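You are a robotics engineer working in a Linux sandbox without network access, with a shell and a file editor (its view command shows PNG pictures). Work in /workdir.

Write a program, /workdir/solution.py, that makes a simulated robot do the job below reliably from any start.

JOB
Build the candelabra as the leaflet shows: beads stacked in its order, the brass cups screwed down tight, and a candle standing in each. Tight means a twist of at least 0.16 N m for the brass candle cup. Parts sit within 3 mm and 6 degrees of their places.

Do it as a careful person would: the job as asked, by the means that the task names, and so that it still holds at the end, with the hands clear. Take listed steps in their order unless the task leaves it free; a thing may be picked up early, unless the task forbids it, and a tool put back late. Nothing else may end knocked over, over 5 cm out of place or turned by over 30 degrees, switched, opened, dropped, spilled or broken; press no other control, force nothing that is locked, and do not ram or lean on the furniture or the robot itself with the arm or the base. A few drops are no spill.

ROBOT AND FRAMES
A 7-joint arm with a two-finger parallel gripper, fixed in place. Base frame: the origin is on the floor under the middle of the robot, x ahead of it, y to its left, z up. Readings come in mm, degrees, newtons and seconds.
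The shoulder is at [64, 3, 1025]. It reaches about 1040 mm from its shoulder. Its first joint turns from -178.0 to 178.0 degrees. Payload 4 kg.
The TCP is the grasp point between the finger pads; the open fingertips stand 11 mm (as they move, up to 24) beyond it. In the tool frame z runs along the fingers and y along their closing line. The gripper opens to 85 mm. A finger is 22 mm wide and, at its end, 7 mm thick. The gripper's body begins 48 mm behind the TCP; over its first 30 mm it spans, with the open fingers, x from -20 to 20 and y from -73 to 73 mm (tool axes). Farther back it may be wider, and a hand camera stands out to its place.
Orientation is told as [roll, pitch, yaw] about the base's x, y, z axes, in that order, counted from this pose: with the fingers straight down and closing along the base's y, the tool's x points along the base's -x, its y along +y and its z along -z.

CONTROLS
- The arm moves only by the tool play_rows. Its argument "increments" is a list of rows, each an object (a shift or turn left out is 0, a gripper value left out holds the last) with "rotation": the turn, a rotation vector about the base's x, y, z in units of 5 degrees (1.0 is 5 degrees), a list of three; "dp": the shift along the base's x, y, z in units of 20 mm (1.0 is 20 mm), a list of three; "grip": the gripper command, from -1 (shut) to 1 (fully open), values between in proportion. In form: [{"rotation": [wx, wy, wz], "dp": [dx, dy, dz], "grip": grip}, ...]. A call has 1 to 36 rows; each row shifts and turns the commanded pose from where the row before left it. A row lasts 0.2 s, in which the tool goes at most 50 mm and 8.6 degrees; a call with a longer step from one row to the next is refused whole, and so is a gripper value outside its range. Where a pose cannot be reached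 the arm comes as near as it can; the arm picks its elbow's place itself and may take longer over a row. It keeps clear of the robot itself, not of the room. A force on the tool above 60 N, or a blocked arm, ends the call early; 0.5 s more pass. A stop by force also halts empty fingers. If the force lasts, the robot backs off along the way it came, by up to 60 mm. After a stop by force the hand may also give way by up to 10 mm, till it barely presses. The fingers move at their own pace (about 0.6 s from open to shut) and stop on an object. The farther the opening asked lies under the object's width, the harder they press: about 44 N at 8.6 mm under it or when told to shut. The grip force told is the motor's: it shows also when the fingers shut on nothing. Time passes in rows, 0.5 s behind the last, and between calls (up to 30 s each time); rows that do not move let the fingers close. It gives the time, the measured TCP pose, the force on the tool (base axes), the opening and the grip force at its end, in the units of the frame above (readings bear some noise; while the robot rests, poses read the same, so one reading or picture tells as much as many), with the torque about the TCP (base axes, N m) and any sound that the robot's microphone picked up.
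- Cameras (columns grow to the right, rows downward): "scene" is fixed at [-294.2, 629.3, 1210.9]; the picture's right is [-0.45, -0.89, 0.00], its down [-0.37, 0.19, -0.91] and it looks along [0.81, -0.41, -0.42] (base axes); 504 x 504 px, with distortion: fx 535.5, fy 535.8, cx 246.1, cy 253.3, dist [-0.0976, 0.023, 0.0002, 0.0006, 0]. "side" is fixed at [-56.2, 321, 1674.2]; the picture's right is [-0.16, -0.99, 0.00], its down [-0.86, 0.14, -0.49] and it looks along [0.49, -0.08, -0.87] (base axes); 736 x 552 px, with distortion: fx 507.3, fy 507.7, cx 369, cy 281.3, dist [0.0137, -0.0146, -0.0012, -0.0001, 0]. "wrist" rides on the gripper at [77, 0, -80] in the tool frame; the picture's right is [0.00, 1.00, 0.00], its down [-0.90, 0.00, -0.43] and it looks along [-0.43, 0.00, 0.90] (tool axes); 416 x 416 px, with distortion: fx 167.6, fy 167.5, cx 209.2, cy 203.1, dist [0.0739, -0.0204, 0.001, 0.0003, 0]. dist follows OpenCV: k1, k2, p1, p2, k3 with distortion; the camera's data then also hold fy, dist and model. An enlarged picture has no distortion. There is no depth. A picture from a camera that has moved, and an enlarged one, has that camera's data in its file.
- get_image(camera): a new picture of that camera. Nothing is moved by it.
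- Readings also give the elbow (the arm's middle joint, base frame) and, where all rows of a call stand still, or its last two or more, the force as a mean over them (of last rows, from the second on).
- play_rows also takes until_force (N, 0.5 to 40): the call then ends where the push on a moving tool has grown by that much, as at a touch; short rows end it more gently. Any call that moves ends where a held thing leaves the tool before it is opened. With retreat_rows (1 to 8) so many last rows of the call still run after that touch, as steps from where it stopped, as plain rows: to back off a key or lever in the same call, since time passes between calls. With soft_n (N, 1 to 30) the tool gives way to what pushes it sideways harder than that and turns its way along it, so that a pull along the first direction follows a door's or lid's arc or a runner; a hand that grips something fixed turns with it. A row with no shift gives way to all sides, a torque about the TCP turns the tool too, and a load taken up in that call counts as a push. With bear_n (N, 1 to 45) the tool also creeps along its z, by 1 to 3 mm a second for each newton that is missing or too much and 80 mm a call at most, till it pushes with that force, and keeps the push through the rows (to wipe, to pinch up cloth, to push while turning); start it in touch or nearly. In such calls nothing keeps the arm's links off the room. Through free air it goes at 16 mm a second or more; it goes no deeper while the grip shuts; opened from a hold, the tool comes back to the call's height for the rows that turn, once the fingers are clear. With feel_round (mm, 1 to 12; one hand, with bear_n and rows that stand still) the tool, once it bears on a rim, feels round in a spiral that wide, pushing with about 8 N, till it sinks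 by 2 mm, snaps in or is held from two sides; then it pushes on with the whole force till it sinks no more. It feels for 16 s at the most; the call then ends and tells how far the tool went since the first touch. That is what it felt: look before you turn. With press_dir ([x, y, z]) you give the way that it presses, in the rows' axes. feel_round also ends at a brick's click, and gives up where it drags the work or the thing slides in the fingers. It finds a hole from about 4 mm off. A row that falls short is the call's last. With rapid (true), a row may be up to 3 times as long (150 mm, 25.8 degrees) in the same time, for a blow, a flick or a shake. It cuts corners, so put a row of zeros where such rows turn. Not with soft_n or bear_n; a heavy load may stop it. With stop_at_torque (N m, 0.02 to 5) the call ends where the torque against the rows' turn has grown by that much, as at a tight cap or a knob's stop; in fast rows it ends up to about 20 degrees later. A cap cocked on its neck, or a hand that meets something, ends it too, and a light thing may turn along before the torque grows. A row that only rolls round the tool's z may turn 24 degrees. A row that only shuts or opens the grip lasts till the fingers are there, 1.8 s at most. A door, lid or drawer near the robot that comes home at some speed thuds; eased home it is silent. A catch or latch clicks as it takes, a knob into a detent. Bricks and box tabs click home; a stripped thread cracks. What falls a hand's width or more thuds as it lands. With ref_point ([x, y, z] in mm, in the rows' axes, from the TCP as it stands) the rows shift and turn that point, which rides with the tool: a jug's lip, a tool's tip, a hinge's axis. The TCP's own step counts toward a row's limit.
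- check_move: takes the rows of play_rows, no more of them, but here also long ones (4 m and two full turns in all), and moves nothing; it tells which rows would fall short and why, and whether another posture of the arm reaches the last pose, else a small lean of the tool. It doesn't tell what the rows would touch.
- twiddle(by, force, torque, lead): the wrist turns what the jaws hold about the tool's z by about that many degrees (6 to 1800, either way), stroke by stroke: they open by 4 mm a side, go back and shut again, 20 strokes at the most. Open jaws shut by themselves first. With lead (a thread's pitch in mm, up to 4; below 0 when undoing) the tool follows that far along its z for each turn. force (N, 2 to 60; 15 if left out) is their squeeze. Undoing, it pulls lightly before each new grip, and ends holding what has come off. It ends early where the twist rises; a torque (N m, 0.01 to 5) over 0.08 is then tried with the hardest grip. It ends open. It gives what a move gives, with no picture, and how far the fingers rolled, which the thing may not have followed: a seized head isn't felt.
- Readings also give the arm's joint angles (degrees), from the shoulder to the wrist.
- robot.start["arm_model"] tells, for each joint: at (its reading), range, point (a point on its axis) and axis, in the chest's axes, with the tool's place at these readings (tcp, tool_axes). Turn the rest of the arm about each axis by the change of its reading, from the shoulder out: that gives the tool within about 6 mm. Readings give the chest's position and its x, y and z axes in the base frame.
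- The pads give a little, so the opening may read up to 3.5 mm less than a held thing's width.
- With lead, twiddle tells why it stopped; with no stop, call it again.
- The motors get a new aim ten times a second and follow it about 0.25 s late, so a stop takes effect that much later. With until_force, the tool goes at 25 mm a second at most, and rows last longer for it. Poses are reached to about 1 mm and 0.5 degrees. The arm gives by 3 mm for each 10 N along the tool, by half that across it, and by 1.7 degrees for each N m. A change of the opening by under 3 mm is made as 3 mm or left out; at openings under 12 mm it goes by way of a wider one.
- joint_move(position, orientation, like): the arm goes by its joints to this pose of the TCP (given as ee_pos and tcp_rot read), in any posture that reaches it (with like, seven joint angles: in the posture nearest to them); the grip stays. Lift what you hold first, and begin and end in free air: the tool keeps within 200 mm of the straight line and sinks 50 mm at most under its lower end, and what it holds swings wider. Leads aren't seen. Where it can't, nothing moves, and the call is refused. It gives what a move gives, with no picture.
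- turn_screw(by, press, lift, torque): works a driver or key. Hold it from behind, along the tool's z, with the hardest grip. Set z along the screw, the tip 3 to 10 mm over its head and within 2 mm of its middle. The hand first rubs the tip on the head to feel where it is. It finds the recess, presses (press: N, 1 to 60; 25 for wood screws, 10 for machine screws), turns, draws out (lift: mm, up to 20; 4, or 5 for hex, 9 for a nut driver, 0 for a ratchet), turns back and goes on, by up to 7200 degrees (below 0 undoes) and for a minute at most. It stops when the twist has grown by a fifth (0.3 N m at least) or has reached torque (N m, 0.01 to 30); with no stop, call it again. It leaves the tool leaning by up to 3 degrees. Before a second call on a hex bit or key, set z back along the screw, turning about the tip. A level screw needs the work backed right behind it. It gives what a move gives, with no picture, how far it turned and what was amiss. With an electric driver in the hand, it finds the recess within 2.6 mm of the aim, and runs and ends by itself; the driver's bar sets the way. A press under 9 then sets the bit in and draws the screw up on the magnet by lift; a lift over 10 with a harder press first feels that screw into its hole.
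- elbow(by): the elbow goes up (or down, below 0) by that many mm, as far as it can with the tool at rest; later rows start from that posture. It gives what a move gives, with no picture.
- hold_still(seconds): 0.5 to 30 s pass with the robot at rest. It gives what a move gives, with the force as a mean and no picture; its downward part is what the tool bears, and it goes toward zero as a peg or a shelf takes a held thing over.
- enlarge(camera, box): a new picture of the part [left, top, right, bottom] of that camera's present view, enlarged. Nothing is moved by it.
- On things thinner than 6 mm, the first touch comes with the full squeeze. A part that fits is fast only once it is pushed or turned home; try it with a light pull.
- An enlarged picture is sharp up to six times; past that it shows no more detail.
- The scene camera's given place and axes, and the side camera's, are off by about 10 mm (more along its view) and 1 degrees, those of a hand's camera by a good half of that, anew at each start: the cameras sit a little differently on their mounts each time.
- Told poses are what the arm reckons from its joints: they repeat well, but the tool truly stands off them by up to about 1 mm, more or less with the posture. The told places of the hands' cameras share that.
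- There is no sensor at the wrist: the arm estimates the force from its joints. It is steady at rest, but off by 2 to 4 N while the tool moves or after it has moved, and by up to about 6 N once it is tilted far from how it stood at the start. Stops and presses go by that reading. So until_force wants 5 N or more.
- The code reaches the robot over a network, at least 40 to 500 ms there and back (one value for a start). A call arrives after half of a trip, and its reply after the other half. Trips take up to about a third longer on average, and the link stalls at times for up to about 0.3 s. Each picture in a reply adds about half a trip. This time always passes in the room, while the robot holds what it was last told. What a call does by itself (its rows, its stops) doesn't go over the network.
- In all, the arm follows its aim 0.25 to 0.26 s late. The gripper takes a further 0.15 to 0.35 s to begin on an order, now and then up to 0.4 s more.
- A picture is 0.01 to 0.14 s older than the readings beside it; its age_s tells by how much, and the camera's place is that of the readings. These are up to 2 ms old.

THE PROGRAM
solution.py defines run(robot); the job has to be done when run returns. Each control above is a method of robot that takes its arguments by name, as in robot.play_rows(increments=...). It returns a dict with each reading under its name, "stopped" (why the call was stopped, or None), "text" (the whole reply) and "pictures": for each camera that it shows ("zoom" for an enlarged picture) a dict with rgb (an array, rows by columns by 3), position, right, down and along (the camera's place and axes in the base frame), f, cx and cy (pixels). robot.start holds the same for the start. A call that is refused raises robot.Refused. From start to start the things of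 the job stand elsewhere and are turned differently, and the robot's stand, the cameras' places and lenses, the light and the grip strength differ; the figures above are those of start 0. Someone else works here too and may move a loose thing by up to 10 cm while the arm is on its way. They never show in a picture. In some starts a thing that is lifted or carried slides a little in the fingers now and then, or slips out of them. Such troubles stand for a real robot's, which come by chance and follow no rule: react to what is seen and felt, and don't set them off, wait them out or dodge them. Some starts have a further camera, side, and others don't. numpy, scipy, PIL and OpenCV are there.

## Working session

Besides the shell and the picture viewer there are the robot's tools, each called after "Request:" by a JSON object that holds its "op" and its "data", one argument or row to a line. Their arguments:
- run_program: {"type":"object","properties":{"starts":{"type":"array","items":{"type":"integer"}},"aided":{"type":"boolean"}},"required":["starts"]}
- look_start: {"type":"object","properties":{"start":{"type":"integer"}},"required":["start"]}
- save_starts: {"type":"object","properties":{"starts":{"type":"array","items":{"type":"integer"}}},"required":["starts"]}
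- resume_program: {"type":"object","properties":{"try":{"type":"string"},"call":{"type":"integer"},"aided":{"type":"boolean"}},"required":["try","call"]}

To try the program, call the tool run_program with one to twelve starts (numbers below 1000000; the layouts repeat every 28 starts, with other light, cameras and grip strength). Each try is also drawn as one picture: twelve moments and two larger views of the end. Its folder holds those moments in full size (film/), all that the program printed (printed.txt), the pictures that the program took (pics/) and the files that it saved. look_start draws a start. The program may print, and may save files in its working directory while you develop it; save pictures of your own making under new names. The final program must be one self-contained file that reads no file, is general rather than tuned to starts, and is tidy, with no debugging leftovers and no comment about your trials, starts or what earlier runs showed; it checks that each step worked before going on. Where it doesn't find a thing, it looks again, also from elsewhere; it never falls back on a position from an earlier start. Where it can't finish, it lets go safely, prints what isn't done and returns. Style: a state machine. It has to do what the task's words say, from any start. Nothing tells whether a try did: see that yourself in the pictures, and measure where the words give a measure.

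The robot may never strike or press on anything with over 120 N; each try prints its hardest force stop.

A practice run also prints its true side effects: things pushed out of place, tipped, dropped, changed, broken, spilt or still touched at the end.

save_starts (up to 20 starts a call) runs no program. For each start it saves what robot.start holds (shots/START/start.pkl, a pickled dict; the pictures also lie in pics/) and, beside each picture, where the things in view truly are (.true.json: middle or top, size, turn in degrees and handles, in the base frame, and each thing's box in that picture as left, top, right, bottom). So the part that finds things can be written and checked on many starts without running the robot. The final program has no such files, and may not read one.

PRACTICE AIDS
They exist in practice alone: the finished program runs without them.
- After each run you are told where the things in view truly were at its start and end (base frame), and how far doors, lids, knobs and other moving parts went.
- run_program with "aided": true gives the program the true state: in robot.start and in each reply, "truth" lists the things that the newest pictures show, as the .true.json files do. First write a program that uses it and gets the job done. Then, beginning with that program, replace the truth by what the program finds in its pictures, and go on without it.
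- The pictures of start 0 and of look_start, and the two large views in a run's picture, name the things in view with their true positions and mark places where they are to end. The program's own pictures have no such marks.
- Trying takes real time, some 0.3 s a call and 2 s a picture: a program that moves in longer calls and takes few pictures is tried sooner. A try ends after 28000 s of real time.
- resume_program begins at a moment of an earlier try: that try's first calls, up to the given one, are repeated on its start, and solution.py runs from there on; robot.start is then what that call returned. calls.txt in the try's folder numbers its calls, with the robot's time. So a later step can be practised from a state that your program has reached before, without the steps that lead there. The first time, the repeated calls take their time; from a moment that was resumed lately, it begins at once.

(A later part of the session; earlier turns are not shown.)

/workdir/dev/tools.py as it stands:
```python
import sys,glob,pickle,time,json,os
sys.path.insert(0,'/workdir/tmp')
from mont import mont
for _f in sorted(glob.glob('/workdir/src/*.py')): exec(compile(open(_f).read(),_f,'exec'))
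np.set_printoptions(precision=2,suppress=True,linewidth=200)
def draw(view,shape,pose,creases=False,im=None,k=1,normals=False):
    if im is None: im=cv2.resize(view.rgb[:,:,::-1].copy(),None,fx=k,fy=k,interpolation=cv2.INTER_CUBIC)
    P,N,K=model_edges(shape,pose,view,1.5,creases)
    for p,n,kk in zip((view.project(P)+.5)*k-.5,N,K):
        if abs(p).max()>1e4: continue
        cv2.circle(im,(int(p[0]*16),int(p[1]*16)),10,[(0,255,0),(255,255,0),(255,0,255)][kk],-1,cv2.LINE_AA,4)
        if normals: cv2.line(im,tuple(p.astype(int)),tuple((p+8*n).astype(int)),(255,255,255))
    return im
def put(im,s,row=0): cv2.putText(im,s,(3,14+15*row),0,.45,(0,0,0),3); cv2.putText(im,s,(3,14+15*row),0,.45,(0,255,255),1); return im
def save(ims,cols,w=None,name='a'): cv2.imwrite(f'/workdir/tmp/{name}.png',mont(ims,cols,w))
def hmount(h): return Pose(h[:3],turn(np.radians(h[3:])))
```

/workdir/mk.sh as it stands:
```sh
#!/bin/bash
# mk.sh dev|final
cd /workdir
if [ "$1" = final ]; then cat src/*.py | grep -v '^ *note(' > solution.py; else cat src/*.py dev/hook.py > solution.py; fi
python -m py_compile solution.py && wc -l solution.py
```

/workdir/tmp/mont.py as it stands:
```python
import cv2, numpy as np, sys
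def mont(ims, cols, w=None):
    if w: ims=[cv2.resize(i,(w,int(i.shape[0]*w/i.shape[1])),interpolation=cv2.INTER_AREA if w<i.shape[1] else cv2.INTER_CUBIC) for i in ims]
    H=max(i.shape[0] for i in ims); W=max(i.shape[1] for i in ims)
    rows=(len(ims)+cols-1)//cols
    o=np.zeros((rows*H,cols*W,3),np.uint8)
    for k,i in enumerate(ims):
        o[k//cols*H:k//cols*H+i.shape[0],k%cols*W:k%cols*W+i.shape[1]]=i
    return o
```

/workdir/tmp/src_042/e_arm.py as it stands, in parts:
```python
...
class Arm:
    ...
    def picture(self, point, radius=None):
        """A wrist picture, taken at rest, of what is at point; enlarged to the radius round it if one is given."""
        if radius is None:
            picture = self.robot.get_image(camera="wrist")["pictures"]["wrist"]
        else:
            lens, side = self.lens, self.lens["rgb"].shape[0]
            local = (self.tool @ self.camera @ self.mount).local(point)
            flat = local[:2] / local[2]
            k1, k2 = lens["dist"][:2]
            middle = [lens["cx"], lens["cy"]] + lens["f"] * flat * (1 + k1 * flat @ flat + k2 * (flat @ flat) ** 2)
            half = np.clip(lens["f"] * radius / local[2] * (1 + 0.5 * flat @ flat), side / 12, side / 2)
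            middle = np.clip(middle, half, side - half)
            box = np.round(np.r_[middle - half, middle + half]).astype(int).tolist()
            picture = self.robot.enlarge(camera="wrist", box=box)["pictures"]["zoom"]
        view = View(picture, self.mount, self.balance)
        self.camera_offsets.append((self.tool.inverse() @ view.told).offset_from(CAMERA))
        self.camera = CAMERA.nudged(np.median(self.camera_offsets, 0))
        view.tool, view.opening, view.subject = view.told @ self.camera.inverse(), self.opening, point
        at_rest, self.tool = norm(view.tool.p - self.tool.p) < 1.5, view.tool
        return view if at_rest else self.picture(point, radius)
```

Request:
{"op": "run_program", "data": {
  "starts": [263,265,252,253,255,258,262,266,269,270,271,272]
}}

```text
start 263: the program ran to its end; ended at 2134 s after 1276 calls; force stops 0; side effects: none; picture: runs/045_start263/film.png
truly, at the start (base frame, mm): candelabra base middle [572.0, 347.0, 827.0], turned 149.0 degrees; teal cone bead middle [666.0, 65.0, 761.0], turned 48.0 degrees; yellow ball bead middle [678.0, 136.0, 763.0], turned -50.0 degrees; red disc bead middle [115.0, 467.0, 757.0], turned -123.0 degrees; purple hexagon bead middle [421.0, 309.0, 759.0], turned 38.0 degrees; pink ball bead middle [373.0, 512.0, 763.0], turned -56.0 degrees; green cube bead middle [797.0, 187.0, 762.0], turned -169.0 degrees; orange disc bead middle [242.0, 642.0, 757.0], turned 99.0 degrees; blue ball bead middle [472.0, 562.0, 763.0], turned 8.0 degrees; red cone bead middle [387.0, 159.0, 759.0], turned -169.0 degrees; yellow cube bead middle [111.0, 576.0, 758.0], turned 43.0 degrees; blue disc bead middle [653.0, -19.0, 757.0], turned 160.0 degrees;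 white hexagon bead middle [249.0, 286.0, 755.0], turned -140.0 degrees; candle middle [437.0, 240.0, 805.0], turned -45.0 degrees; candle middle [476.0, 202.0, 805.0], turned -45.0 degrees; candle middle [515.0, 163.0, 805.0], turned -45.0 degrees
truly, at the end (base frame, mm): candelabra base middle [572.0, 347.0, 827.0], turned 148.0 degrees; teal cone bead middle [657.0, 294.0, 793.0], turned 66.0 degrees; yellow ball bead middle [657.0, 294.0, 819.0], turned -39.0 degrees; red disc bead middle [657.0, 295.0, 841.0], turned 132.0 degrees; purple hexagon bead middle [571.0, 347.0, 791.0], turned 27.0 degrees; pink ball bead middle [571.0, 347.0, 815.0], turned -84.0 degrees; green cube bead middle [571.0, 347.0, 842.0], turned -122.0 degrees; orange disc bead middle [571.0, 347.0, 863.0], turned 69.0 degrees; blue ball bead middle [572.0, 347.0, 885.0], turned -19.0 degrees; red cone bead middle [487.0, 400.0, 793.0], turned -169.0 degrees; yellow cube bead middle [487.0, 400.0, 818.0], turned -32.0 degrees; blue disc bead middle [487.0, 400.0, 839.0], turned -170.0 degrees; white hexagon bead middle [487.0, 399.0, 857.0], turned -152.0 degrees; candle middle [657.0, 294.0, 915.0], turned -34.0 degrees; candle middle [487.0, 399.0, 933.0], turned 7.0 degrees; candle middle [571.0, 347.0, 965.0], turned -32.0 degrees
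done: teal cone on the short rod
done: purple hexagon on the tall rod
done: red cone on the medium rod
done: yellow ball on the short rod
done: pink ball on the tall rod
done: yellow cube on the medium rod
done: red disc on the short rod
done: green cube on the tall rod
done: blue disc on the medium rod
done: orange disc on the tall rod
done: white hexagon on the medium rod
done: blue ball on the tall rod
done: cup on the short rod
done: cup on the medium rod
done: cup on the tall rod
done: candle on the short rod
done: candle on the medium rod
done: candle on the tall rod
The candelabra is built.

start 265: the program ran to its end; ended at 1273 s after 758 calls; force stops 0; side effects: none; picture: runs/045_start265/film.png
truly, at the start (base frame, mm): candelabra base middle [672.0, 345.0, 827.0], turned -53.0 degrees; teal cone bead middle [868.0, 239.0, 761.0], turned 22.0 degrees; yellow ball bead middle [746.0, -20.0, 756.0], turned -30.0 degrees; red disc bead middle [310.0, 602.0, 757.0], turned 173.0 degrees; purple hexagon bead middle [406.0, 251.0, 758.0], turned 12.0 degrees; pink ball bead middle [427.0, 430.0, 763.0], turned 31.0 degrees; green cube bead middle [605.0, 74.0, 762.0], turned 41.0 degrees; orange disc bead middle [364.0, 308.0, 757.0], turned 150.0 degrees; blue ball bead middle [218.0, 461.0, 763.0], turned -150.0 degrees; red cone bead middle [726.0, 125.0, 761.0], turned 15.0 degrees; yellow cube bead middle [236.0, 397.0, 757.0], turned -132.0 degrees; blue disc bead middle [561.0, 137.0, 757.0], turned -4.0 degrees; white hexagon bead middle [398.0, 649.0, 759.0], turned 177.0 degrees; candle middle [520.0, 267.0, 805.0], turned -43.0 degrees; candle middle [560.0, 229.0, 805.0], turned -43.0 degrees; candle middle [601.0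, 192.0, 805.0], turned -43.0 degrees
truly, at the end (base frame, mm): candelabra base middle [672.0, 345.0, 827.0], turned -53.0 degrees; teal cone bead middle [613.0, 426.0, 793.0], turned 43.0 degrees; yellow ball bead middle [612.0, 425.0, 819.0], turned -6.0 degrees; red disc bead middle [612.0, 426.0, 841.0], turned 147.0 degrees; purple hexagon bead middle [672.0, 346.0, 791.0], turned -113.0 degrees; pink ball bead middle [673.0, 345.0, 815.0], turned 14.0 degrees; green cube bead middle [672.0, 345.0, 842.0], turned 37.0 degrees; orange disc bead middle [673.0, 345.0, 863.0], turned -174.0 degrees; blue ball bead middle [673.0, 345.0, 885.0], turned 171.0 degrees; red cone bead middle [733.0, 265.0, 793.0], turned 32.0 degrees; yellow cube bead middle [732.0, 266.0, 818.0], turned -53.0 degrees; blue disc bead middle [732.0, 265.0, 839.0], turned 36.0 degrees; white hexagon bead middle [733.0, 265.0, 857.0], turned 127.0 degrees; candle middle [673.0, 345.0, 965.0], turned -38.0 degrees; candle middle [613.0, 425.0, 915.0], turned 1.0 degrees; candle middle [732.0, 265.0, 933.0], turned -40.0 degrees
done: teal cone on the short rod
done: purple hexagon on the tall rod
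done: red cone on the medium rod
done: yellow ball on the short rod
done: pink ball on the tall rod
done: yellow cube on the medium rod
done: red disc on the short rod
done: green cube on the tall rod
done: blue disc on the medium rod
done: orange disc on the tall rod
done: white hexagon on the medium rod
done: blue ball on the tall rod
done: cup on the short rod
done: cup on the medium rod
done: cup on the tall rod
done: candle on the short rod
done: candle on the medium rod
done: candle on the tall rod
The candelabra is built.

start 252: the program ran to its end; ended at 1397 s after 732 calls; force stops 0; side effects: none; picture: runs/045_start252/film.png
truly, at the start (base frame, mm): candelabra base middle [589.0, 308.0, 827.0], turned -44.0 degrees; teal cone bead middle [831.0, -5.0, 761.0], turned 44.0 degrees; yellow ball bead middle [711.0, 127.0, 763.0], turned -119.0 degrees; red disc bead middle [331.0, 238.0, 757.0], turned 126.0 degrees; purple hexagon bead middle [466.0, 203.0, 759.0], turned 43.0 degrees; pink ball bead middle [448.0, 107.0, 763.0], turned 27.0 degrees; green cube bead middle [623.0, -89.0, 758.0], turned -35.0 degrees; orange disc bead middle [483.0, 517.0, 757.0], turned 65.0 degrees; blue ball bead middle [548.0, 248.0, 763.0], turned -45.0 degrees; red cone bead middle [757.0, 21.0, 761.0], turned -162.0 degrees; yellow cube bead middle [423.0, 553.0, 762.0], turned 94.0 degrees; blue disc bead middle [732.0, 289.0, 757.0], turned 176.0 degrees; white hexagon bead middle [193.0, 497.0, 755.0], turned 150.0 degrees; candle middle [516.0, 156.0, 805.0], turned -44.0 degrees; candle middle [555.0, 117.0, 805.0], turned -44.0 degrees; candle middle [594.0, 79.0, 805.0], turned -44.0 degrees
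truly, at the end (base frame, mm): candelabra base middle [588.0, 308.0, 827.0], turned -45.0 degrees; teal cone bead middle [517.0, 379.0, 793.0], turned 91.0 degrees; yellow ball bead middle [517.0, 379.0, 819.0], turned -92.0 degrees; red disc bead middle [517.0, 379.0, 841.0], turned -153.0 degrees; purple hexagon bead middle [589.0, 308.0, 791.0], turned -45.0 degrees; pink ball bead middle [588.0, 309.0, 815.0], turned 80.0 degrees; green cube bead middle [588.0, 308.0, 842.0], turned 135.0 degrees; orange disc bead middle [588.0, 308.0, 863.0], turned 4.0 degrees; blue ball bead middle [588.0, 308.0, 885.0], turned -29.0 degrees; red cone bead middle [659.0, 238.0, 793.0], turned -135.0 degrees; yellow cube bead middle [659.0, 238.0, 818.0], turned 45.0 degrees; blue disc bead middle [659.0, 238.0, 839.0], turned 135.0 degrees; white hexagon bead middle [659.0, 239.0, 857.0], turned 15.0 degrees; candle middle [517.0, 378.0, 915.0], turned 2.0 degrees; candle middle [659.0, 238.0, 933.0], turned -44.0 degrees; candle middle [588.0, 308.0, 965.0], turned -16.0 degrees
done: teal cone on the short rod
done: purple hexagon on the tall rod
done: red cone on the medium rod
done: yellow ball on the short rod
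done: pink ball on the tall rod
done: yellow cube on the medium rod
done: red disc on the short rod
done: green cube on the tall rod
done: blue disc on the medium rod
done: orange disc on the tall rod
carry, white hexagon on the medium rod: stopped in row 1: the held thing left the tool; the commanded pose is now the measured one
done: white hexagon on the medium rod
done: blue ball on the tall rod
done: cup on the short rod
done: cup on the medium rod
done: cup on the tall rod
done: candle on the short rod
done: candle on the medium rod
done: candle on the tall rod
The candelabra is built.

start 253: the program ran to its end; ended at 1504 s after 704 calls; force stops 0; side effects: none; picture: runs/045_start253/film.png
truly, at the start (base frame, mm): candelabra base middle [652.0, 314.0, 827.0], turned -43.0 degrees; teal cone bead middle [735.0, 374.0, 760.0], turned 110.0 degrees; yellow ball bead middle [907.0, -78.0, 754.0], turned 178.0 degrees; red disc bead middle [465.0, 289.0, 757.0], turned 171.0 degrees; purple hexagon bead middle [714.0, -42.0, 759.0], turned 88.0 degrees; pink ball bead middle [386.0, 339.0, 763.0], turned -100.0 degrees; green cube bead middle [795.0, 134.0, 762.0], turned 151.0 degrees; orange disc bead middle [308.0, 390.0, 757.0], turned -4.0 degrees; blue ball bead middle [538.0, 492.0, 763.0], turned 75.0 degrees; red cone bead middle [958.0, 81.0, 761.0], turned -56.0 degrees; yellow cube bead middle [550.0, 95.0, 762.0], turned 122.0 degrees; blue disc bead middle [764.0, 21.0, 757.0], turned -109.0 degrees; white hexagon bead middle [437.0, 566.0, 759.0], turned -87.0 degrees; candle middle [583.0, 159.0, 805.0], turned -43.0 degrees; candle middle [624.0, 122.0, 805.0], turned -43.0 degrees; candle middle [664.0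, 85.0, 805.0], turned -43.0 degrees
truly, at the end (base frame, mm): candelabra base middle [650.0, 314.0, 827.0], turned -43.0 degrees; teal cone bead middle [578.0, 383.0, 793.0], turned 57.0 degrees; yellow ball bead middle [578.0, 383.0, 819.0], turned -165.0 degrees; red disc bead middle [578.0, 383.0, 841.0], turned 116.0 degrees; purple hexagon bead middle [651.0, 314.0, 791.0], turned 135.0 degrees; pink ball bead middle [651.0, 314.0, 815.0], turned -129.0 degrees; green cube bead middle [650.0, 315.0, 842.0], turned -134.0 degrees; orange disc bead middle [651.0, 315.0, 863.0], turned -47.0 degrees; blue ball bead middle [651.0, 314.0, 885.0], turned 96.0 degrees; red cone bead middle [723.0, 246.0, 793.0], turned -42.0 degrees; yellow cube bead middle [723.0, 246.0, 818.0], turned 136.0 degrees; blue disc bead middle [723.0, 246.0, 839.0], turned -140.0 degrees; white hexagon bead middle [723.0, 246.0, 857.0], turned -104.0 degrees; candle middle [577.0, 383.0, 915.0], turned -11.0 degrees; candle middle [723.0, 245.0, 933.0], turned -45.0 degrees; candle middle [650.0, 314.0, 965.0], turned -12.0 degrees
done: teal cone on the short rod
done: purple hexagon on the tall rod
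pick, red cone on the medium rod: it has been moved
look, red cone on the medium rod: it has been moved
done: red cone on the medium rod
done: yellow ball on the short rod
done: pink ball on the tall rod
done: yellow cube on the medium rod
done: red disc on the short rod
done: green cube on the tall rod
done: blue disc on the medium rod
done: orange disc on the tall rod
done: white hexagon on the medium rod
done: blue ball on the tall rod
done: cup on the short rod
done: cup on the medium rod
done: cup on the tall rod
done: candle on the short rod
done: candle on the medium rod
done: candle on the tall rod
The candelabra is built.

start 255: the program ran to its end; ended at 1526 s after 718 calls; force stops 0; side effects: none; picture: runs/045_start255/film.png
truly, at the start (base frame, mm): candelabra base middle [641.0, 230.0, 827.0], turned 168.0 degrees; teal cone bead middle [809.0, -108.0, 760.0], turned 95.0 degrees; yellow ball bead middle [572.0, 5.0, 763.0], turned 140.0 degrees; red disc bead middle [262.0, 491.0, 756.0], turned 127.0 degrees; purple hexagon bead middle [761.0, -30.0, 759.0], turned -71.0 degrees; pink ball bead middle [285.0, 158.0, 754.0], turned -63.0 degrees; green cube bead middle [672.0, -126.0, 762.0], turned 151.0 degrees; orange disc bead middle [258.0, 216.0, 748.0], turned 51.0 degrees; blue ball bead middle [185.0, 395.0, 763.0], turned -143.0 degrees; red cone bead middle [878.0, 71.0, 761.0], turned -70.0 degrees; yellow cube bead middle [442.0, 159.0, 762.0], turned -44.0 degrees; blue disc bead middle [739.0, -182.0, 755.0], turned 20.0 degrees; white hexagon bead middle [404.0, 485.0, 759.0], turned 30.0 degrees; candle middle [535.0, 112.0, 805.0], turned -44.0 degrees; candle middle [575.0, 74.0, 805.0], turned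 -44.0 degrees; candle middle [614.0, 36.0, 805.0], turned -44.0 degrees
truly, at the end (base frame, mm): candelabra base middle [642.0, 231.0, 827.0], turned 168.0 degrees; teal cone bead middle [740.0, 211.0, 793.0], turned 129.0 degrees; yellow ball bead middle [740.0, 210.0, 819.0], turned 91.0 degrees; red disc bead middle [740.0, 210.0, 841.0], turned 9.0 degrees; purple hexagon bead middle [642.0, 231.0, 791.0], turned -73.0 degrees; pink ball bead middle [642.0, 231.0, 815.0], turned -88.0 degrees; green cube bead middle [642.0, 231.0, 842.0], turned 168.0 degrees; orange disc bead middle [642.0, 231.0, 863.0], turned -45.0 degrees; blue ball bead middle [642.0, 231.0, 885.0], turned 178.0 degrees; red cone bead middle [544.0, 252.0, 793.0], turned -52.0 degrees; yellow cube bead middle [544.0, 253.0, 818.0], turned -102.0 degrees; blue disc bead middle [544.0, 252.0, 839.0], turned 70.0 degrees; white hexagon bead middle [544.0, 252.0, 857.0], turned 47.0 degrees; candle middle [739.0, 210.0, 915.0], turned -43.0 degrees; candle middle [544.0, 252.0, 933.0], turned -12.0 degrees; candle middle [642.0, 231.0, 965.0], turned -28.0 degrees
done: teal cone on the short rod
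done: purple hexagon on the tall rod
done: red cone on the medium rod
done: yellow ball on the short rod
done: pink ball on the tall rod
done: yellow cube on the medium rod
done: red disc on the short rod
done: green cube on the tall rod
done: blue disc on the medium rod
done: orange disc on the tall rod
done: white hexagon on the medium rod
done: blue ball on the tall rod
done: cup on the short rod
done: cup on the medium rod
done: cup on the tall rod
done: candle on the short rod
done: candle on the medium rod
done: candle on the tall rod
The candelabra is built.

start 258: the program ran to its end; ended at 1376 s after 838 calls; force stops 0; side effects: none; picture: runs/045_start258/film.png
truly, at the start (base frame, mm): candelabra base middle [629.0, 234.0, 827.0], turned -44.0 degrees; teal cone bead middle [786.0, -97.0, 761.0], turned 41.0 degrees; yellow ball bead middle [817.0, -38.0, 763.0], turned -134.0 degrees; red disc bead middle [340.0, 199.0, 757.0], turned 146.0 degrees; purple hexagon bead middle [897.0, 77.0, 759.0], turned -163.0 degrees; pink ball bead middle [401.0, 379.0, 763.0], turned 76.0 degrees; green cube bead middle [741.0, -30.0, 762.0], turned -145.0 degrees; orange disc bead middle [252.0, 432.0, 754.0], turned -77.0 degrees; blue ball bead middle [554.0, 193.0, 763.0], turned 128.0 degrees; red cone bead middle [612.0, -116.0, 757.0], turned -155.0 degrees; yellow cube bead middle [453.0, 96.0, 762.0], turned 125.0 degrees; blue disc bead middle [539.0, -17.0, 757.0], turned 178.0 degrees; white hexagon bead middle [394.0, 499.0, 759.0], turned -53.0 degrees; candle middle [556.0, 81.0, 805.0], turned -44.0 degrees; candle middle [596.0, 42.0, 805.0], turned -44.0 degrees; candle middle [635.0, 4.0, 805.0], turned -44.0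 degrees
truly, at the end (base frame, mm): candelabra base middle [630.0, 234.0, 827.0], turned -45.0 degrees; teal cone bead middle [558.0, 304.0, 793.0], turned 113.0 degrees; yellow ball bead middle [559.0, 304.0, 819.0], turned -82.0 degrees; red disc bead middle [559.0, 304.0, 841.0], turned 178.0 degrees; purple hexagon bead middle [630.0, 234.0, 791.0], turned -105.0 degrees; pink ball bead middle [629.0, 234.0, 815.0], turned 51.0 degrees; green cube bead middle [629.0, 234.0, 842.0], turned -135.0 degrees; orange disc bead middle [630.0, 234.0, 863.0], turned 150.0 degrees; blue ball bead middle [630.0, 234.0, 885.0], turned -101.0 degrees; red cone bead middle [701.0, 163.0, 793.0], turned -178.0 degrees; yellow cube bead middle [701.0, 164.0, 818.0], turned 135.0 degrees; blue disc bead middle [701.0, 164.0, 839.0], turned -158.0 degrees; white hexagon bead middle [701.0, 164.0, 857.0], turned -105.0 degrees; candle middle [558.0, 304.0, 915.0], turned -15.0 degrees; candle middle [701.0, 164.0, 933.0], turned -29.0 degrees; candle middle [629.0, 234.0, 965.0], turned -29.0 degrees
done: teal cone on the short rod
done: purple hexagon on the tall rod
done: red cone on the medium rod
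pick, yellow ball on the short rod: it has been moved
look, yellow ball on the short rod: it has been moved
done: yellow ball on the short rod
done: pink ball on the tall rod
done: yellow cube on the medium rod
done: red disc on the short rod
done: green cube on the tall rod
done: blue disc on the medium rod
done: orange disc on the tall rod
done: white hexagon on the medium rod
done: blue ball on the tall rod
done: cup on the short rod
done: cup on the medium rod
done: cup on the tall rod
done: candle on the short rod
done: candle on the medium rod
done: candle on the tall rod
The candelabra is built.

start 262: the program ran to its end; ended at 1371 s after 814 calls; force stops 0; side effects: none; picture: runs/045_start262/film.png
truly, at the start (base frame, mm): candelabra base middle [601.0, 315.0, 827.0], turned -59.0 degrees; teal cone bead middle [497.0, 234.0, 761.0], turned -14.0 degrees; yellow ball bead middle [773.0, 155.0, 763.0], turned -29.0 degrees; red disc bead middle [337.0, 434.0, 757.0], turned -118.0 degrees; purple hexagon bead middle [715.0, 18.0, 759.0], turned 3.0 degrees; pink ball bead middle [132.0, 342.0, 754.0], turned 53.0 degrees; green cube bead middle [573.0, -80.0, 762.0], turned 170.0 degrees; orange disc bead middle [267.0, 651.0, 757.0], turned -43.0 degrees; blue ball bead middle [298.0, 271.0, 763.0], turned -141.0 degrees; red cone bead middle [590.0, 85.0, 761.0], turned -75.0 degrees; yellow cube bead middle [212.0, 541.0, 762.0], turned -6.0 degrees; blue disc bead middle [440.0, 85.0, 757.0], turned 52.0 degrees; white hexagon bead middle [149.0, 531.0, 759.0], turned -135.0 degrees; candle middle [437.0, 207.0, 805.0], turned -49.0 degrees; candle middle [473.0, 165.0, 805.0], turned -49.0 degrees; candle middle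 [509.0, 124.0, 805.0], turned -49.0 degrees
truly, at the end (base frame, mm): candelabra base middle [601.0, 314.0, 827.0], turned -60.0 degrees; teal cone bead middle [551.0, 400.0, 793.0], turned -29.0 degrees; yellow ball bead middle [551.0, 400.0, 819.0], turned 9.0 degrees; red disc bead middle [551.0, 401.0, 841.0], turned -166.0 degrees; purple hexagon bead middle [601.0, 315.0, 791.0], turned 60.0 degrees; pink ball bead middle [601.0, 314.0, 815.0], turned 35.0 degrees; green cube bead middle [601.0, 314.0, 842.0], turned -151.0 degrees; orange disc bead middle [601.0, 314.0, 863.0], turned -60.0 degrees; blue ball bead middle [601.0, 314.0, 885.0], turned -158.0 degrees; red cone bead middle [652.0, 228.0, 793.0], turned -76.0 degrees; yellow cube bead middle [652.0, 228.0, 818.0], turned -60.0 degrees; blue disc bead middle [652.0, 228.0, 839.0], turned 99.0 degrees; white hexagon bead middle [652.0, 228.0, 857.0], turned -180.0 degrees; candle middle [550.0, 400.0, 915.0], turned 1.0 degrees; candle middle [652.0, 228.0, 933.0], turned -30.0 degrees; candle middle [601.0, 315.0, 965.0], turned -32.0 degrees
done: teal cone on the short rod
done: purple hexagon on the tall rod
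done: red cone on the medium rod
done: yellow ball on the short rod
done: pink ball on the tall rod
done: yellow cube on the medium rod
done: red disc on the short rod
done: green cube on the tall rod
done: blue disc on the medium rod
done: orange disc on the tall rod
done: white hexagon on the medium rod
done: blue ball on the tall rod
done: cup on the short rod
done: cup on the medium rod
done: cup on the tall rod
done: candle on the short rod
done: candle on the medium rod
done: candle on the tall rod
The candelabra is built.

start 266: the program ran to its end; ended at 1351 s after 722 calls; force stops 0; side effects: none; picture: runs/045_start266/film.png
truly, at the start (base frame, mm): candelabra base middle [617.0, 357.0, 827.0], turned -45.0 degrees; teal cone bead middle [531.0, 306.0, 761.0], turned 125.0 degrees; yellow ball bead middle [813.0, 55.0, 763.0], turned 5.0 degrees; red disc bead middle [455.0, 214.0, 757.0], turned -63.0 degrees; purple hexagon bead middle [751.0, -98.0, 755.0], turned 129.0 degrees; pink ball bead middle [342.0, 428.0, 763.0], turned -75.0 degrees; green cube bead middle [752.0, 102.0, 762.0], turned 138.0 degrees; orange disc bead middle [486.0, 367.0, 757.0], turned -80.0 degrees; blue ball bead middle [442.0, 605.0, 763.0], turned 51.0 degrees; red cone bead middle [624.0, 39.0, 761.0], turned -150.0 degrees; yellow cube bead middle [267.0, 386.0, 762.0], turned 145.0 degrees; blue disc bead middle [754.0, 344.0, 757.0], turned -148.0 degrees; white hexagon bead middle [225.0, 545.0, 756.0], turned 70.0 degrees; candle middle [543.0, 205.0, 805.0], turned -45.0 degrees; candle middle [582.0, 166.0, 805.0], turned -45.0 degrees; candle middle [621.0, 127.0, 805.0], turned -45.0 degrees
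truly, at the end (base frame, mm): candelabra base middle [617.0, 357.0, 827.0], turned -45.0 degrees; teal cone bead middle [546.0, 428.0, 793.0], turned 120.0 degrees; yellow ball bead middle [546.0, 427.0, 819.0], turned 46.0 degrees; red disc bead middle [546.0, 427.0, 841.0], turned -52.0 degrees; purple hexagon bead middle [616.0, 357.0, 791.0], turned -166.0 degrees; pink ball bead middle [617.0, 357.0, 815.0], turned -121.0 degrees; green cube bead middle [617.0, 357.0, 842.0], turned 135.0 degrees; orange disc bead middle [617.0, 357.0, 863.0], turned -139.0 degrees; blue ball bead middle [617.0, 356.0, 885.0], turned 19.0 degrees; red cone bead middle [687.0, 286.0, 793.0], turned -102.0 degrees; yellow cube bead middle [687.0, 286.0, 818.0], turned 135.0 degrees; blue disc bead middle [687.0, 286.0, 839.0], turned -116.0 degrees; white hexagon bead middle [687.0, 286.0, 857.0], turned -46.0 degrees; candle middle [546.0, 427.0, 915.0], turned 1.0 degrees; candle middle [687.0, 286.0, 933.0], turned -31.0 degrees; candle middle [617.0, 356.0, 965.0], turned -31.0 degrees
done: teal cone on the short rod
pick, purple hexagon on the tall rod: it has been moved
look, purple hexagon on the tall rod: it has been moved
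done: purple hexagon on the tall rod
done: red cone on the medium rod
done: yellow ball on the short rod
done: pink ball on the tall rod
done: yellow cube on the medium rod
done: red disc on the short rod
done: green cube on the tall rod
done: blue disc on the medium rod
done: orange disc on the tall rod
done: white hexagon on the medium rod
done: blue ball on the tall rod
done: cup on the short rod
done: cup on the medium rod
done: cup on the tall rod
done: candle on the short rod
done: candle on the medium rod
done: candle on the tall rod
The candelabra is built.

start 269: the program ran to its end; ended at 1355 s after 720 calls; force stops 0; side effects: none; picture: runs/045_start269/film.png
truly, at the start (base frame, mm): candelabra base middle [545.0, 456.0, 827.0], turned 101.0 degrees; teal cone bead middle [748.0, 280.0, 761.0], turned -19.0 degrees; yellow ball bead middle [606.0, 218.0, 763.0], turned -129.0 degrees; red disc bead middle [421.0, 307.0, 757.0], turned 136.0 degrees; purple hexagon bead middle [664.0, 193.0, 759.0], turned -36.0 degrees; pink ball bead middle [176.0, 616.0, 763.0], turned -102.0 degrees; green cube bead middle [504.0, 144.0, 762.0], turned 54.0 degrees; orange disc bead middle [269.0, 464.0, 757.0], turned -87.0 degrees; blue ball bead middle [327.0, 605.0, 763.0], turned 145.0 degrees; red cone bead middle [579.0, 24.0, 759.0], turned 27.0 degrees; yellow cube bead middle [267.0, 375.0, 762.0], turned 19.0 degrees; blue disc bead middle [434.0, 171.0, 756.0], turned -152.0 degrees; white hexagon bead middle [225.0, 535.0, 759.0], turned 47.0 degrees; candle middle [463.0, 266.0, 805.0], turned -44.0 degrees; candle middle [502.0, 228.0, 805.0], turned -44.0 degrees; candle middle [542.0, 189.0, 805.0], turned -44.0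 degrees
truly, at the end (base frame, mm): candelabra base middle [544.0, 456.0, 827.0], turned 101.0 degrees; teal cone bead middle [563.0, 357.0, 793.0], turned -4.0 degrees; yellow ball bead middle [564.0, 358.0, 819.0], turned -74.0 degrees; red disc bead middle [564.0, 358.0, 841.0], turned 77.0 degrees; purple hexagon bead middle [544.0, 455.0, 791.0], turned 41.0 degrees; pink ball bead middle [544.0, 456.0, 815.0], turned -141.0 degrees; green cube bead middle [544.0, 456.0, 842.0], turned 101.0 degrees; orange disc bead middle [544.0, 456.0, 863.0], turned -124.0 degrees; blue ball bead middle [544.0, 456.0, 885.0], turned 124.0 degrees; red cone bead middle [524.0, 553.0, 793.0], turned 39.0 degrees; yellow cube bead middle [524.0, 554.0, 818.0], turned 10.0 degrees; blue disc bead middle [523.0, 553.0, 839.0], turned 8.0 degrees; white hexagon bead middle [523.0, 553.0, 857.0], turned 40.0 degrees; candle middle [563.0, 358.0, 915.0], turned -8.0 degrees; candle middle [524.0, 554.0, 933.0], turned -10.0 degrees; candle middle [544.0, 455.0, 965.0], turned -33.0 degrees
done: teal cone on the short rod
done: purple hexagon on the tall rod
done: red cone on the medium rod
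done: yellow ball on the short rod
done: pink ball on the tall rod
done: yellow cube on the medium rod
done: red disc on the short rod
done: green cube on the tall rod
done: blue disc on the medium rod
done: orange disc on the tall rod
done: white hexagon on the medium rod
done: blue ball on the tall rod
done: cup on the short rod
done: cup on the medium rod
done: cup on the tall rod
done: candle on the short rod
done: candle on the medium rod
done: candle on the tall rod
The candelabra is built.

start 270: the program ran to its end; ended at 1489 s after 833 calls; force stops 0; side effects: none; picture: runs/045_start270/film.png
truly, at the start (base frame, mm): candelabra base middle [585.0, 383.0, 827.0], turned -44.0 degrees; teal cone bead middle [491.0, 87.0, 761.0], turned 140.0 degrees; yellow ball bead middle [553.0, 242.0, 763.0], turned 166.0 degrees; red disc bead middle [384.0, 163.0, 755.0], turned -165.0 degrees; purple hexagon bead middle [692.0, 119.0, 759.0], turned 156.0 degrees; pink ball bead middle [332.0, 450.0, 763.0], turned -7.0 degrees; green cube bead middle [892.0, 40.0, 757.0], turned 124.0 degrees; orange disc bead middle [381.0, 298.0, 757.0], turned -25.0 degrees; blue ball bead middle [290.0, 583.0, 763.0], turned 138.0 degrees; red cone bead middle [839.0, 108.0, 761.0], turned 148.0 degrees; yellow cube bead middle [463.0, 306.0, 762.0], turned -11.0 degrees; blue disc bead middle [754.0, 26.0, 757.0], turned -132.0 degrees; white hexagon bead middle [141.0, 443.0, 759.0], turned -101.0 degrees; candle middle [508.0, 170.0, 805.0], turned -45.0 degrees; candle middle [547.0, 131.0, 805.0], turned -45.0 degrees; candle middle [585.0, 92.0, 805.0], turned -45.0 degrees
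truly, at the end (base frame, mm): candelabra base middle [584.0, 383.0, 827.0], turned -44.0 degrees; teal cone bead middle [512.0, 453.0, 793.0], turned -154.0 degrees; yellow ball bead middle [512.0, 453.0, 819.0], turned 178.0 degrees; red disc bead middle [513.0, 453.0, 841.0], turned -59.0 degrees; purple hexagon bead middle [585.0, 383.0, 791.0], turned -164.0 degrees; pink ball bead middle [585.0, 383.0, 815.0], turned -53.0 degrees; green cube bead middle [585.0, 383.0, 842.0], turned 46.0 degrees; orange disc bead middle [585.0, 384.0, 863.0], turned -38.0 degrees; blue ball bead middle [585.0, 384.0, 885.0], turned 105.0 degrees; red cone bead middle [656.0, 314.0, 793.0], turned -157.0 degrees; yellow cube bead middle [656.0, 314.0, 818.0], turned -44.0 degrees; blue disc bead middle [656.0, 314.0, 839.0], turned -71.0 degrees; white hexagon bead middle [656.0, 314.0, 857.0], turned -104.0 degrees; candle middle [512.0, 453.0, 915.0], turned 0.0 degrees; candle middle [656.0, 314.0, 933.0], turned -29.0 degrees; candle middle [584.0, 383.0, 965.0], turned -27.0 degrees
done: teal cone on the short rod
done: purple hexagon on the tall rod
done: red cone on the medium rod
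done: yellow ball on the short rod
done: pink ball on the tall rod
done: yellow cube on the medium rod
done: red disc on the short rod
done: green cube on the tall rod
done: blue disc on the medium rod
done: orange disc on the tall rod
done: white hexagon on the medium rod
done: blue ball on the tall rod
done: cup on the short rod
done: cup on the medium rod
done: cup on the tall rod
done: candle on the short rod
done: candle on the medium rod
done: candle on the tall rod
The candelabra is built.

start 271: the program ran to its end; ended at 1736 s after 997 calls; force stops 0; side effects: none; picture: runs/045_start271/film.png
truly, at the start (base frame, mm): candelabra base middle [539.0, 589.0, 825.0], turned 129.0 degrees; teal cone bead middle [757.0, 303.0, 761.0], turned 20.0 degrees; yellow ball bead middle [786.0, 194.0, 763.0], turned 22.0 degrees; red disc bead middle [196.0, 449.0, 757.0], turned -7.0 degrees; purple hexagon bead middle [694.0, 194.0, 759.0], turned 6.0 degrees; pink ball bead middle [344.0, 505.0, 763.0], turned 8.0 degrees; green cube bead middle [660.0, 286.0, 762.0], turned -57.0 degrees; orange disc bead middle [247.0, 643.0, 757.0], turned -62.0 degrees; blue ball bead middle [308.0, 407.0, 763.0], turned 5.0 degrees; red cone bead middle [707.0, 78.0, 761.0], turned 96.0 degrees; yellow cube bead middle [113.0, 480.0, 755.0], turned 140.0 degrees; blue disc bead middle [457.0, 438.0, 757.0], turned -138.0 degrees; white hexagon bead middle [269.0, 346.0, 756.0], turned -59.0 degrees; candle middle [472.0, 276.0, 805.0], turned -45.0 degrees; candle middle [511.0, 237.0, 805.0], turned -45.0 degrees; candle middle [550.0, 198.0, 805.0], turned -45.0 degrees
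truly, at the end (base frame, mm): candelabra base middle [510.0, 563.0, 827.0], turned 136.0 degrees; teal cone bead middle [583.0, 494.0, 793.0], turned 50.0 degrees; yellow ball bead middle [583.0, 494.0, 819.0], turned 52.0 degrees; red disc bead middle [582.0, 494.0, 841.0], turned -51.0 degrees; purple hexagon bead middle [511.0, 563.0, 791.0], turned 18.0 degrees; pink ball bead middle [510.0, 563.0, 815.0], turned -7.0 degrees; green cube bead middle [510.0, 563.0, 842.0], turned -44.0 degrees; orange disc bead middle [511.0, 563.0, 863.0], turned -74.0 degrees; blue ball bead middle [511.0, 563.0, 885.0], turned -12.0 degrees; red cone bead middle [438.0, 632.0, 793.0], turned 164.0 degrees; yellow cube bead middle [438.0, 633.0, 818.0], turned -44.0 degrees; blue disc bead middle [438.0, 632.0, 839.0], turned -113.0 degrees; white hexagon bead middle [438.0, 632.0, 857.0], turned 136.0 degrees; candle middle [582.0, 493.0, 915.0], turned -14.0 degrees; candle middle [438.0, 632.0, 933.0], turned 1.0 degrees; candle middle [510.0, 563.0, 965.0], turned -29.0 degrees
done: teal cone on the short rod
done: purple hexagon on the tall rod
done: red cone on the medium rod
done: yellow ball on the short rod
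done: pink ball on the tall rod
done: yellow cube on the medium rod
done: red disc on the short rod
done: green cube on the tall rod
done: blue disc on the medium rod
done: orange disc on the tall rod
done: white hexagon on the medium rod
done: blue ball on the tall rod
done: cup on the short rod
done: cup on the medium rod
done: cup on the tall rod
done: candle on the short rod
done: candle on the medium rod
done: candle on the tall rod
The candelabra is built.

start 272: the program ran to its end; ended at 1481 s after 743 calls; force stops 0; side effects: none; picture: runs/045_start272/film.png
truly, at the start (base frame, mm): candelabra base middle [582.0, 392.0, 827.0], turned -45.0 degrees; teal cone bead middle [764.0, 181.0, 761.0], turned -131.0 degrees; yellow ball bead middle [629.0, 234.0, 763.0], turned -61.0 degrees; red disc bead middle [289.0, 630.0, 757.0], turned 14.0 degrees; purple hexagon bead middle [776.0, 281.0, 759.0], turned -111.0 degrees; pink ball bead middle [438.0, 227.0, 763.0], turned -38.0 degrees; green cube bead middle [697.0, -77.0, 757.0], turned 108.0 degrees; orange disc bead middle [393.0, 638.0, 757.0], turned -126.0 degrees; blue ball bead middle [362.0, 315.0, 763.0], turned 125.0 degrees; red cone bead middle [713.0, -2.0, 761.0], turned -151.0 degrees; yellow cube bead middle [168.0, 562.0, 758.0], turned 34.0 degrees; blue disc bead middle [593.0, 76.0, 757.0], turned 120.0 degrees; white hexagon bead middle [182.0, 451.0, 759.0], turned 2.0 degrees; candle middle [508.0, 240.0, 805.0], turned -45.0 degrees; candle middle [547.0, 202.0, 805.0], turned -45.0 degrees; candle middle [585.0, 163.0, 805.0], turned -45.0 degrees
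truly, at the end (base frame, mm): candelabra base middle [582.0, 393.0, 827.0], turned -45.0 degrees; teal cone bead middle [511.0, 464.0, 793.0], turned -67.0 degrees; yellow ball bead middle [511.0, 464.0, 819.0], turned -32.0 degrees; red disc bead middle [511.0, 464.0, 841.0], turned 27.0 degrees; purple hexagon bead middle [581.0, 393.0, 791.0], turned -105.0 degrees; pink ball bead middle [582.0, 392.0, 815.0], turned -46.0 degrees; green cube bead middle [582.0, 393.0, 842.0], turned -134.0 degrees; orange disc bead middle [581.0, 393.0, 863.0], turned -156.0 degrees; blue ball bead middle [582.0, 393.0, 885.0], turned 110.0 degrees; red cone bead middle [652.0, 322.0, 793.0], turned -92.0 degrees; yellow cube bead middle [653.0, 322.0, 818.0], turned -46.0 degrees; blue disc bead middle [652.0, 322.0, 839.0], turned 74.0 degrees; white hexagon bead middle [652.0, 322.0, 857.0], turned -45.0 degrees; candle middle [511.0, 463.0, 915.0], turned 1.0 degrees; candle middle [652.0, 322.0, 933.0], turned -32.0 degrees; candle middle [581.0, 393.0, 965.0], turned -31.0 degrees
done: teal cone on the short rod
done: purple hexagon on the tall rod
done: red cone on the medium rod
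pick, yellow ball on the short rod: stopped in row 3: the held thing left the tool; the commanded pose is now the measured one
done: yellow ball on the short rod
done: pink ball on the tall rod
thread, yellow cube on the medium rod: it stopped 3.4 mm into its way in
done: yellow cube on the medium rod
done: red disc on the short rod
done: green cube on the tall rod
carry, blue disc on the medium rod: stopped in row 4: the held thing left the tool; the commanded pose is now the measured one
done: blue disc on the medium rod
done: orange disc on the tall rod
done: white hexagon on the medium rod
done: blue ball on the tall rod
done: cup on the short rod
done: cup on the medium rod
done: cup on the tall rod
done: candle on the short rod
done: candle on the medium rod
done: candle on the tall rod
The candelabra is built.
```

```bash
cd /workdir/dev; python - <<'E' 2>&1 | tail -20
from tools import *
ims=[]
for s in [263,265,252,253,255,258,262,266,269,270,271,272]:
    f=sorted(glob.glob(f'/workdir/runs/045_start{s}/pics/*_zoom.png'),key=lambda f:int(os.path.basename(f).split('_')[0]))[-1]
    ims.append(put(cv2.resize(cv2.imread(f),(340,340)),str(s)))
save(ims,4)
for s in (263,271,265):
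    L=[l.split() for l in open(f'/workdir/runs/045_start{s}/calls.txt')]
    runs=[];start=0
    for i,l in enumerate(L):
        if l[3] in('enlarge','get_image'):
            if i-start>25: runs.append((start,i-start,round(float(l[1])-float(L[start][1]))))
            start=i
    print(s,runs)
E
```

```text
263 [(305, 276, 418), (595, 238, 371), (846, 361, 518)]
271 [(383, 181, 273), (612, 138, 233), (764, 164, 256)]
265 [(312, 118, 190), (444, 121, 200), (579, 113, 191)]
```

View /workdir/tmp/a.png

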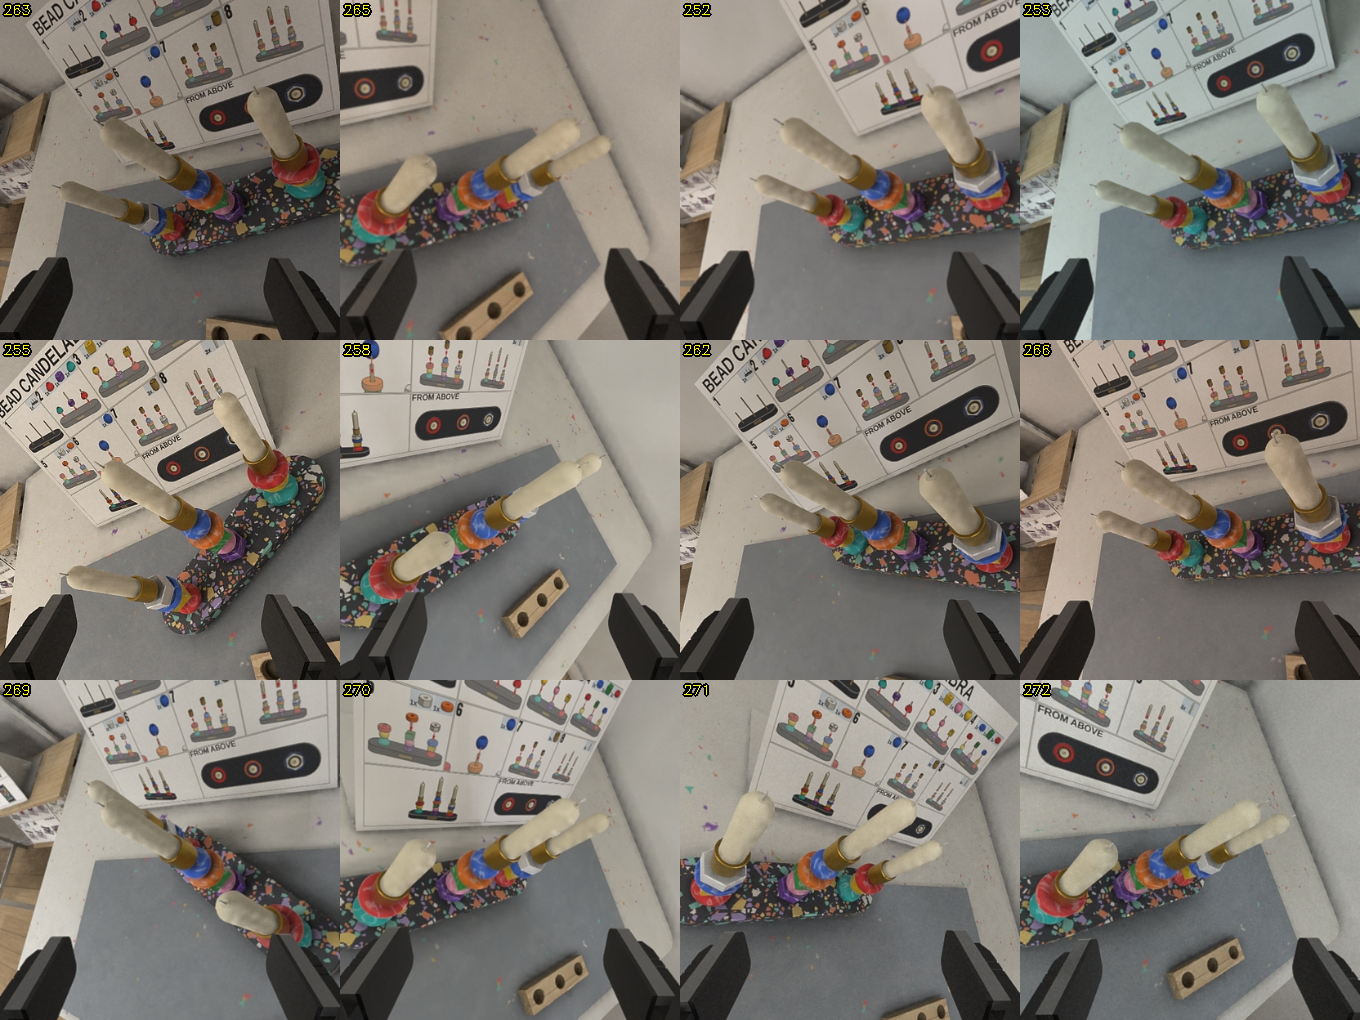

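```bash
cd /workdir; cp solution.py tmp/final_045.py; rm -rf tmp/src_045; cp -r src tmp/src_045; ./mk.sh dev; cat dev/t36.py; cat src/e_arm.py | sed -n 60,200p
```

```text
2328 solution.py
import re,sys,glob,numpy as np
for d in sorted(sum([glob.glob(f'/workdir/runs/{a}') for a in sys.argv[1:]],[])):
    cur=[];out=[cur];g=0;sounds=set();first=None
    for l in open(d+'/log.txt'):
        if l.startswith('--- mount'): cur=[]; out.append(cur)
        m=re.search(r' g=([\d.]+)',l)
        if m: g=max(g,float(m[1]))
        m=re.search(r"'(sound|heard)[^']*': ([^}]*)",l)
        if m: sounds.add(m[2][:30])
        if l.startswith('  . twist'): a,r,t=map(float,l.split()[2:5]); last=f'{t:.0f}'+('!' if abs(a-r)>0.5 else '')
        if l.startswith('  . nudges'):
            x=np.array(l.split('[')[1].split(']')[0].split(),float).mean()
            if first is None: first=x
            else: cur.append(f"{last}:{first-x:.2f}".replace('0.','.')); first=None
    print(d[-3:],g,*sounds,' | '.join(' '.join(c) for c in out if c))
    """A step did not go as planned."""


class Arm:
    """Moves and readings, and a model of what the arm can reach with its elbow up."""

    def __init__(self, robot):
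        self.robot = robot
        start, model = robot.start, robot.start["arm_model"]
        points = np.array(model["point"])
        self.shoulder = np.array(start["chest position"]) + [points[0, 0], points[0, 1], points[1, 2]]
        self.upper, self.lower = norm(points[3] - points[1]), norm(points[5] - points[3])
        self.hand = norm(model["tcp"] - points[5])
        self.lens = start["pictures"]["wrist"]
        self.camera, self.camera_offsets = CAMERA, []     # the camera in the tool frame, as it is told
        self.mount, self.balance = Pose(), np.ones(3)
        self.read(start)

    def read(self, reply):
        """Take over a reply's readings; aim is the commanded pose, tool the measured one."""
        turned = Rotation.from_euler("xyz", reply["tcp_rot"], degrees=True).as_matrix()
        self.aim = self.tool = Pose(reply["ee_pos"], turned @ TOOL_DOWN)
        self.joints = np.array(reply["joint angles"]) * DEG
        self.opening, self.squeeze = reply["grip_width"], reply["gripper_force"]
        self.moment = np.array(reply["moment"])
        return reply

    def posture(self, tool):
        """The joint angles for this pose, or None where the wrist is out of reach."""
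        wrist = tool.p - self.hand * tool.axis - self.shoulder
        span = norm(wrist)
        if not 270 < span < self.upper + self.lower - 8 or norm((wrist + self.shoulder)[:2]) < BODY_REACH:
            return None
        elbow = np.arccos((span ** 2 - self.upper ** 2 - self.lower ** 2) / (2 * self.upper * self.lower))
        lift = np.arctan2(norm(wrist[:2]), wrist[2]) - np.arctan2(
            self.lower * np.sin(elbow), self.upper + self.lower * np.cos(elbow))
        M = (turn(UP * azimuth(wrist)) @ turn(Y_AXIS * (lift + elbow))).T @ tool.R
        return np.array([azimuth(wrist), lift, 0, elbow, -np.arctan2(M[1, 2], M[0, 2]),
                         np.arccos(np.clip(M[2, 2], -1, 1)), -np.arctan2(-M[2, 1], M[2, 0])])

    def reaches(self, tool, roll=142 * DEG):
        q = self.posture(tool)
        return (q is not None and q[1] > -12 * DEG and abs(q[4]) < 90 * DEG
                and 15 * DEG < q[5] < 110 * DEG and abs(q[6]) < roll)

    def within_reach(self, tool):
        """This pose, leaned toward or away from the robot as little as it takes; None if that is no help."""
        hinge = np.cross(unit((tool.p - self.shoulder) * [1, 1, 0]), UP)
        for degrees in sorted(range(-40, 41), key=abs):
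            leaned = Pose(tool.p, turn(hinge * degrees * DEG) @ tool.R)
            if self.reaches(leaned, np.pi):
                return leaned
        return None

    def coordinates(self, tool, roll=0.0):
        """Position, lean (two values) and a spin that doesn't wrap within the last joint's range."""
        lean = swing(-UP, tool.axis)
        facing = azimuth(tool.p - self.shoulder - self.hand * tool.axis) + roll
        return np.r_[tool.p, turn_vector(lean)[:2], facing + wrap(azimuth(lean.T @ tool.R[:, 0]) - facing)]

    def leg(self, a, b):
        """The poses from coordinates a to b, or None where one is out of reach."""
        count = int(max(norm(b[:3] - a[:3]) / 42, (norm(b[3:5] - a[3:5]) + abs(b[5] - a[5])) / (8 * DEG))) + 1
        poses = [self.within_reach(Pose(c[:3], turn([c[3], c[4], 0]) @ tool_rotation(c[5])))
                 for c in np.linspace(a, b, count + 1)[1:]]
        return poses if all(poses) else None

    def route(self, goal, room):
        """The lowest way to goal (up, across, down) on which room(pose), the clearance, is enough."""
        a, b = self.coordinates(self.aim, self.joints[6]), self.coordinates(goal)
        tight = min(room(self.aim), room(goal), 4.0) - 1.5
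        wanted = 22.0 if norm(b[:3] - a[:3]) > 40 or norm(b[3:] - a[3:]) > 20 * DEG else tight
        best, best_room = None, tight
        for height in min(a[2], b[2]) + np.arange(0, 400, 25):
            over_a, over_b = (np.r_[c[:2], max(c[2], height), c[3:]] for c in (a, b))
            rise = self.leg(a, over_a) if height > a[2] else []
            sink = self.leg(over_b, b) if height > b[2] else []
            across = self.leg(over_a, over_b)
            if None in (rise, across, sink):
                continue
            least = min(map(room, (rise or [self.aim])[-1:] + across))
            if least > best_room and all(room(pose) > tight for pose in rise + sink):
                best, best_room = rise + rise[-1:] + across + across[-1:] * bool(sink) + sink, least
                if least >= wanted:
                    break
        if best is None:
            raise Trouble("no free way")
        return best

    def play(self, poses, opening=None, step=45.0, **options):
        """Go through these poses, and set the jaws half way; returns why a stop ended the move early, or None."""
        path = [self.aim]
        for pose in poses:
            offset, start = pose.offset_from(path[-1]), path[-1]
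            count = int(max(norm(offset[:3]) / step, norm(offset[3:]) / (8.3 * DEG))) + 1
            path += [start.nudged(offset * (k + 1) / count) for k in range(count)]
        for first in range(1, len(path), 36):
            chunk = [self.aim] + path[first:first + 36]
            offsets = [b.offset_from(a) for a, b in zip(chunk, chunk[1:])]
            rows = [{"dp": (o[:3] / 20).tolist(), "rotation": (o[3:] / (5 * DEG)).tolist()} for o in offsets]
            if opening is not None:
                rows[len(rows) // 2]["grip"] = float(np.clip(2 * opening / FULL_OPENING - 1, -1, 1))
            reply = self.read(self.robot.play_rows(increments=rows, **options))
            if reply["stopped"]:
                return reply["stopped"]
            if any(key.startswith("out of reach") for key in reply):
                return FELL_SHORT
            miss = self.tool.offset_from(chunk[-1])
            self.aim = chunk[-1].nudged(0.25 * miss) if norm(miss[:3]) < 2.5 else chunk[-1]
        return None

    def follow(self, poses, opening=None, step=25.0):
        """A move through these poses that has to run to its end."""
        stop = self.play(poses, opening, step)
        if stop:
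            raise Trouble(stop)

    def move(self, pose, opening=None, step=25.0):
        self.follow([pose], opening, step)

    def settle(self, pose):
        """Move to pose, then make up for what the arm missed it by."""
        self.move(pose, step=12.0)
        miss = pose.offset_from(self.tool)
        if 0.3 < norm(miss[:3]) < 3:
            self.move(self.aim.nudged(miss))

    def touch(self, pose, force, step=4.0):
        """A straight move that ends at a touch; tells whether it did."""
        stop = self.play([pose], step=step, until_force=force)
        if stop and "force" not in stop:
            raise Trouble(stop)
        return stop is not None

    def travel(self, goal, room, opening=None):
        for _ in range(3):
            self.raise_elbow(35 * DEG)
            if abs(self.joints[2]) > 110 * DEG:
                self.untwist(room)
            stop = self.play(self.route(goal, room), opening)
            if stop is None:
```

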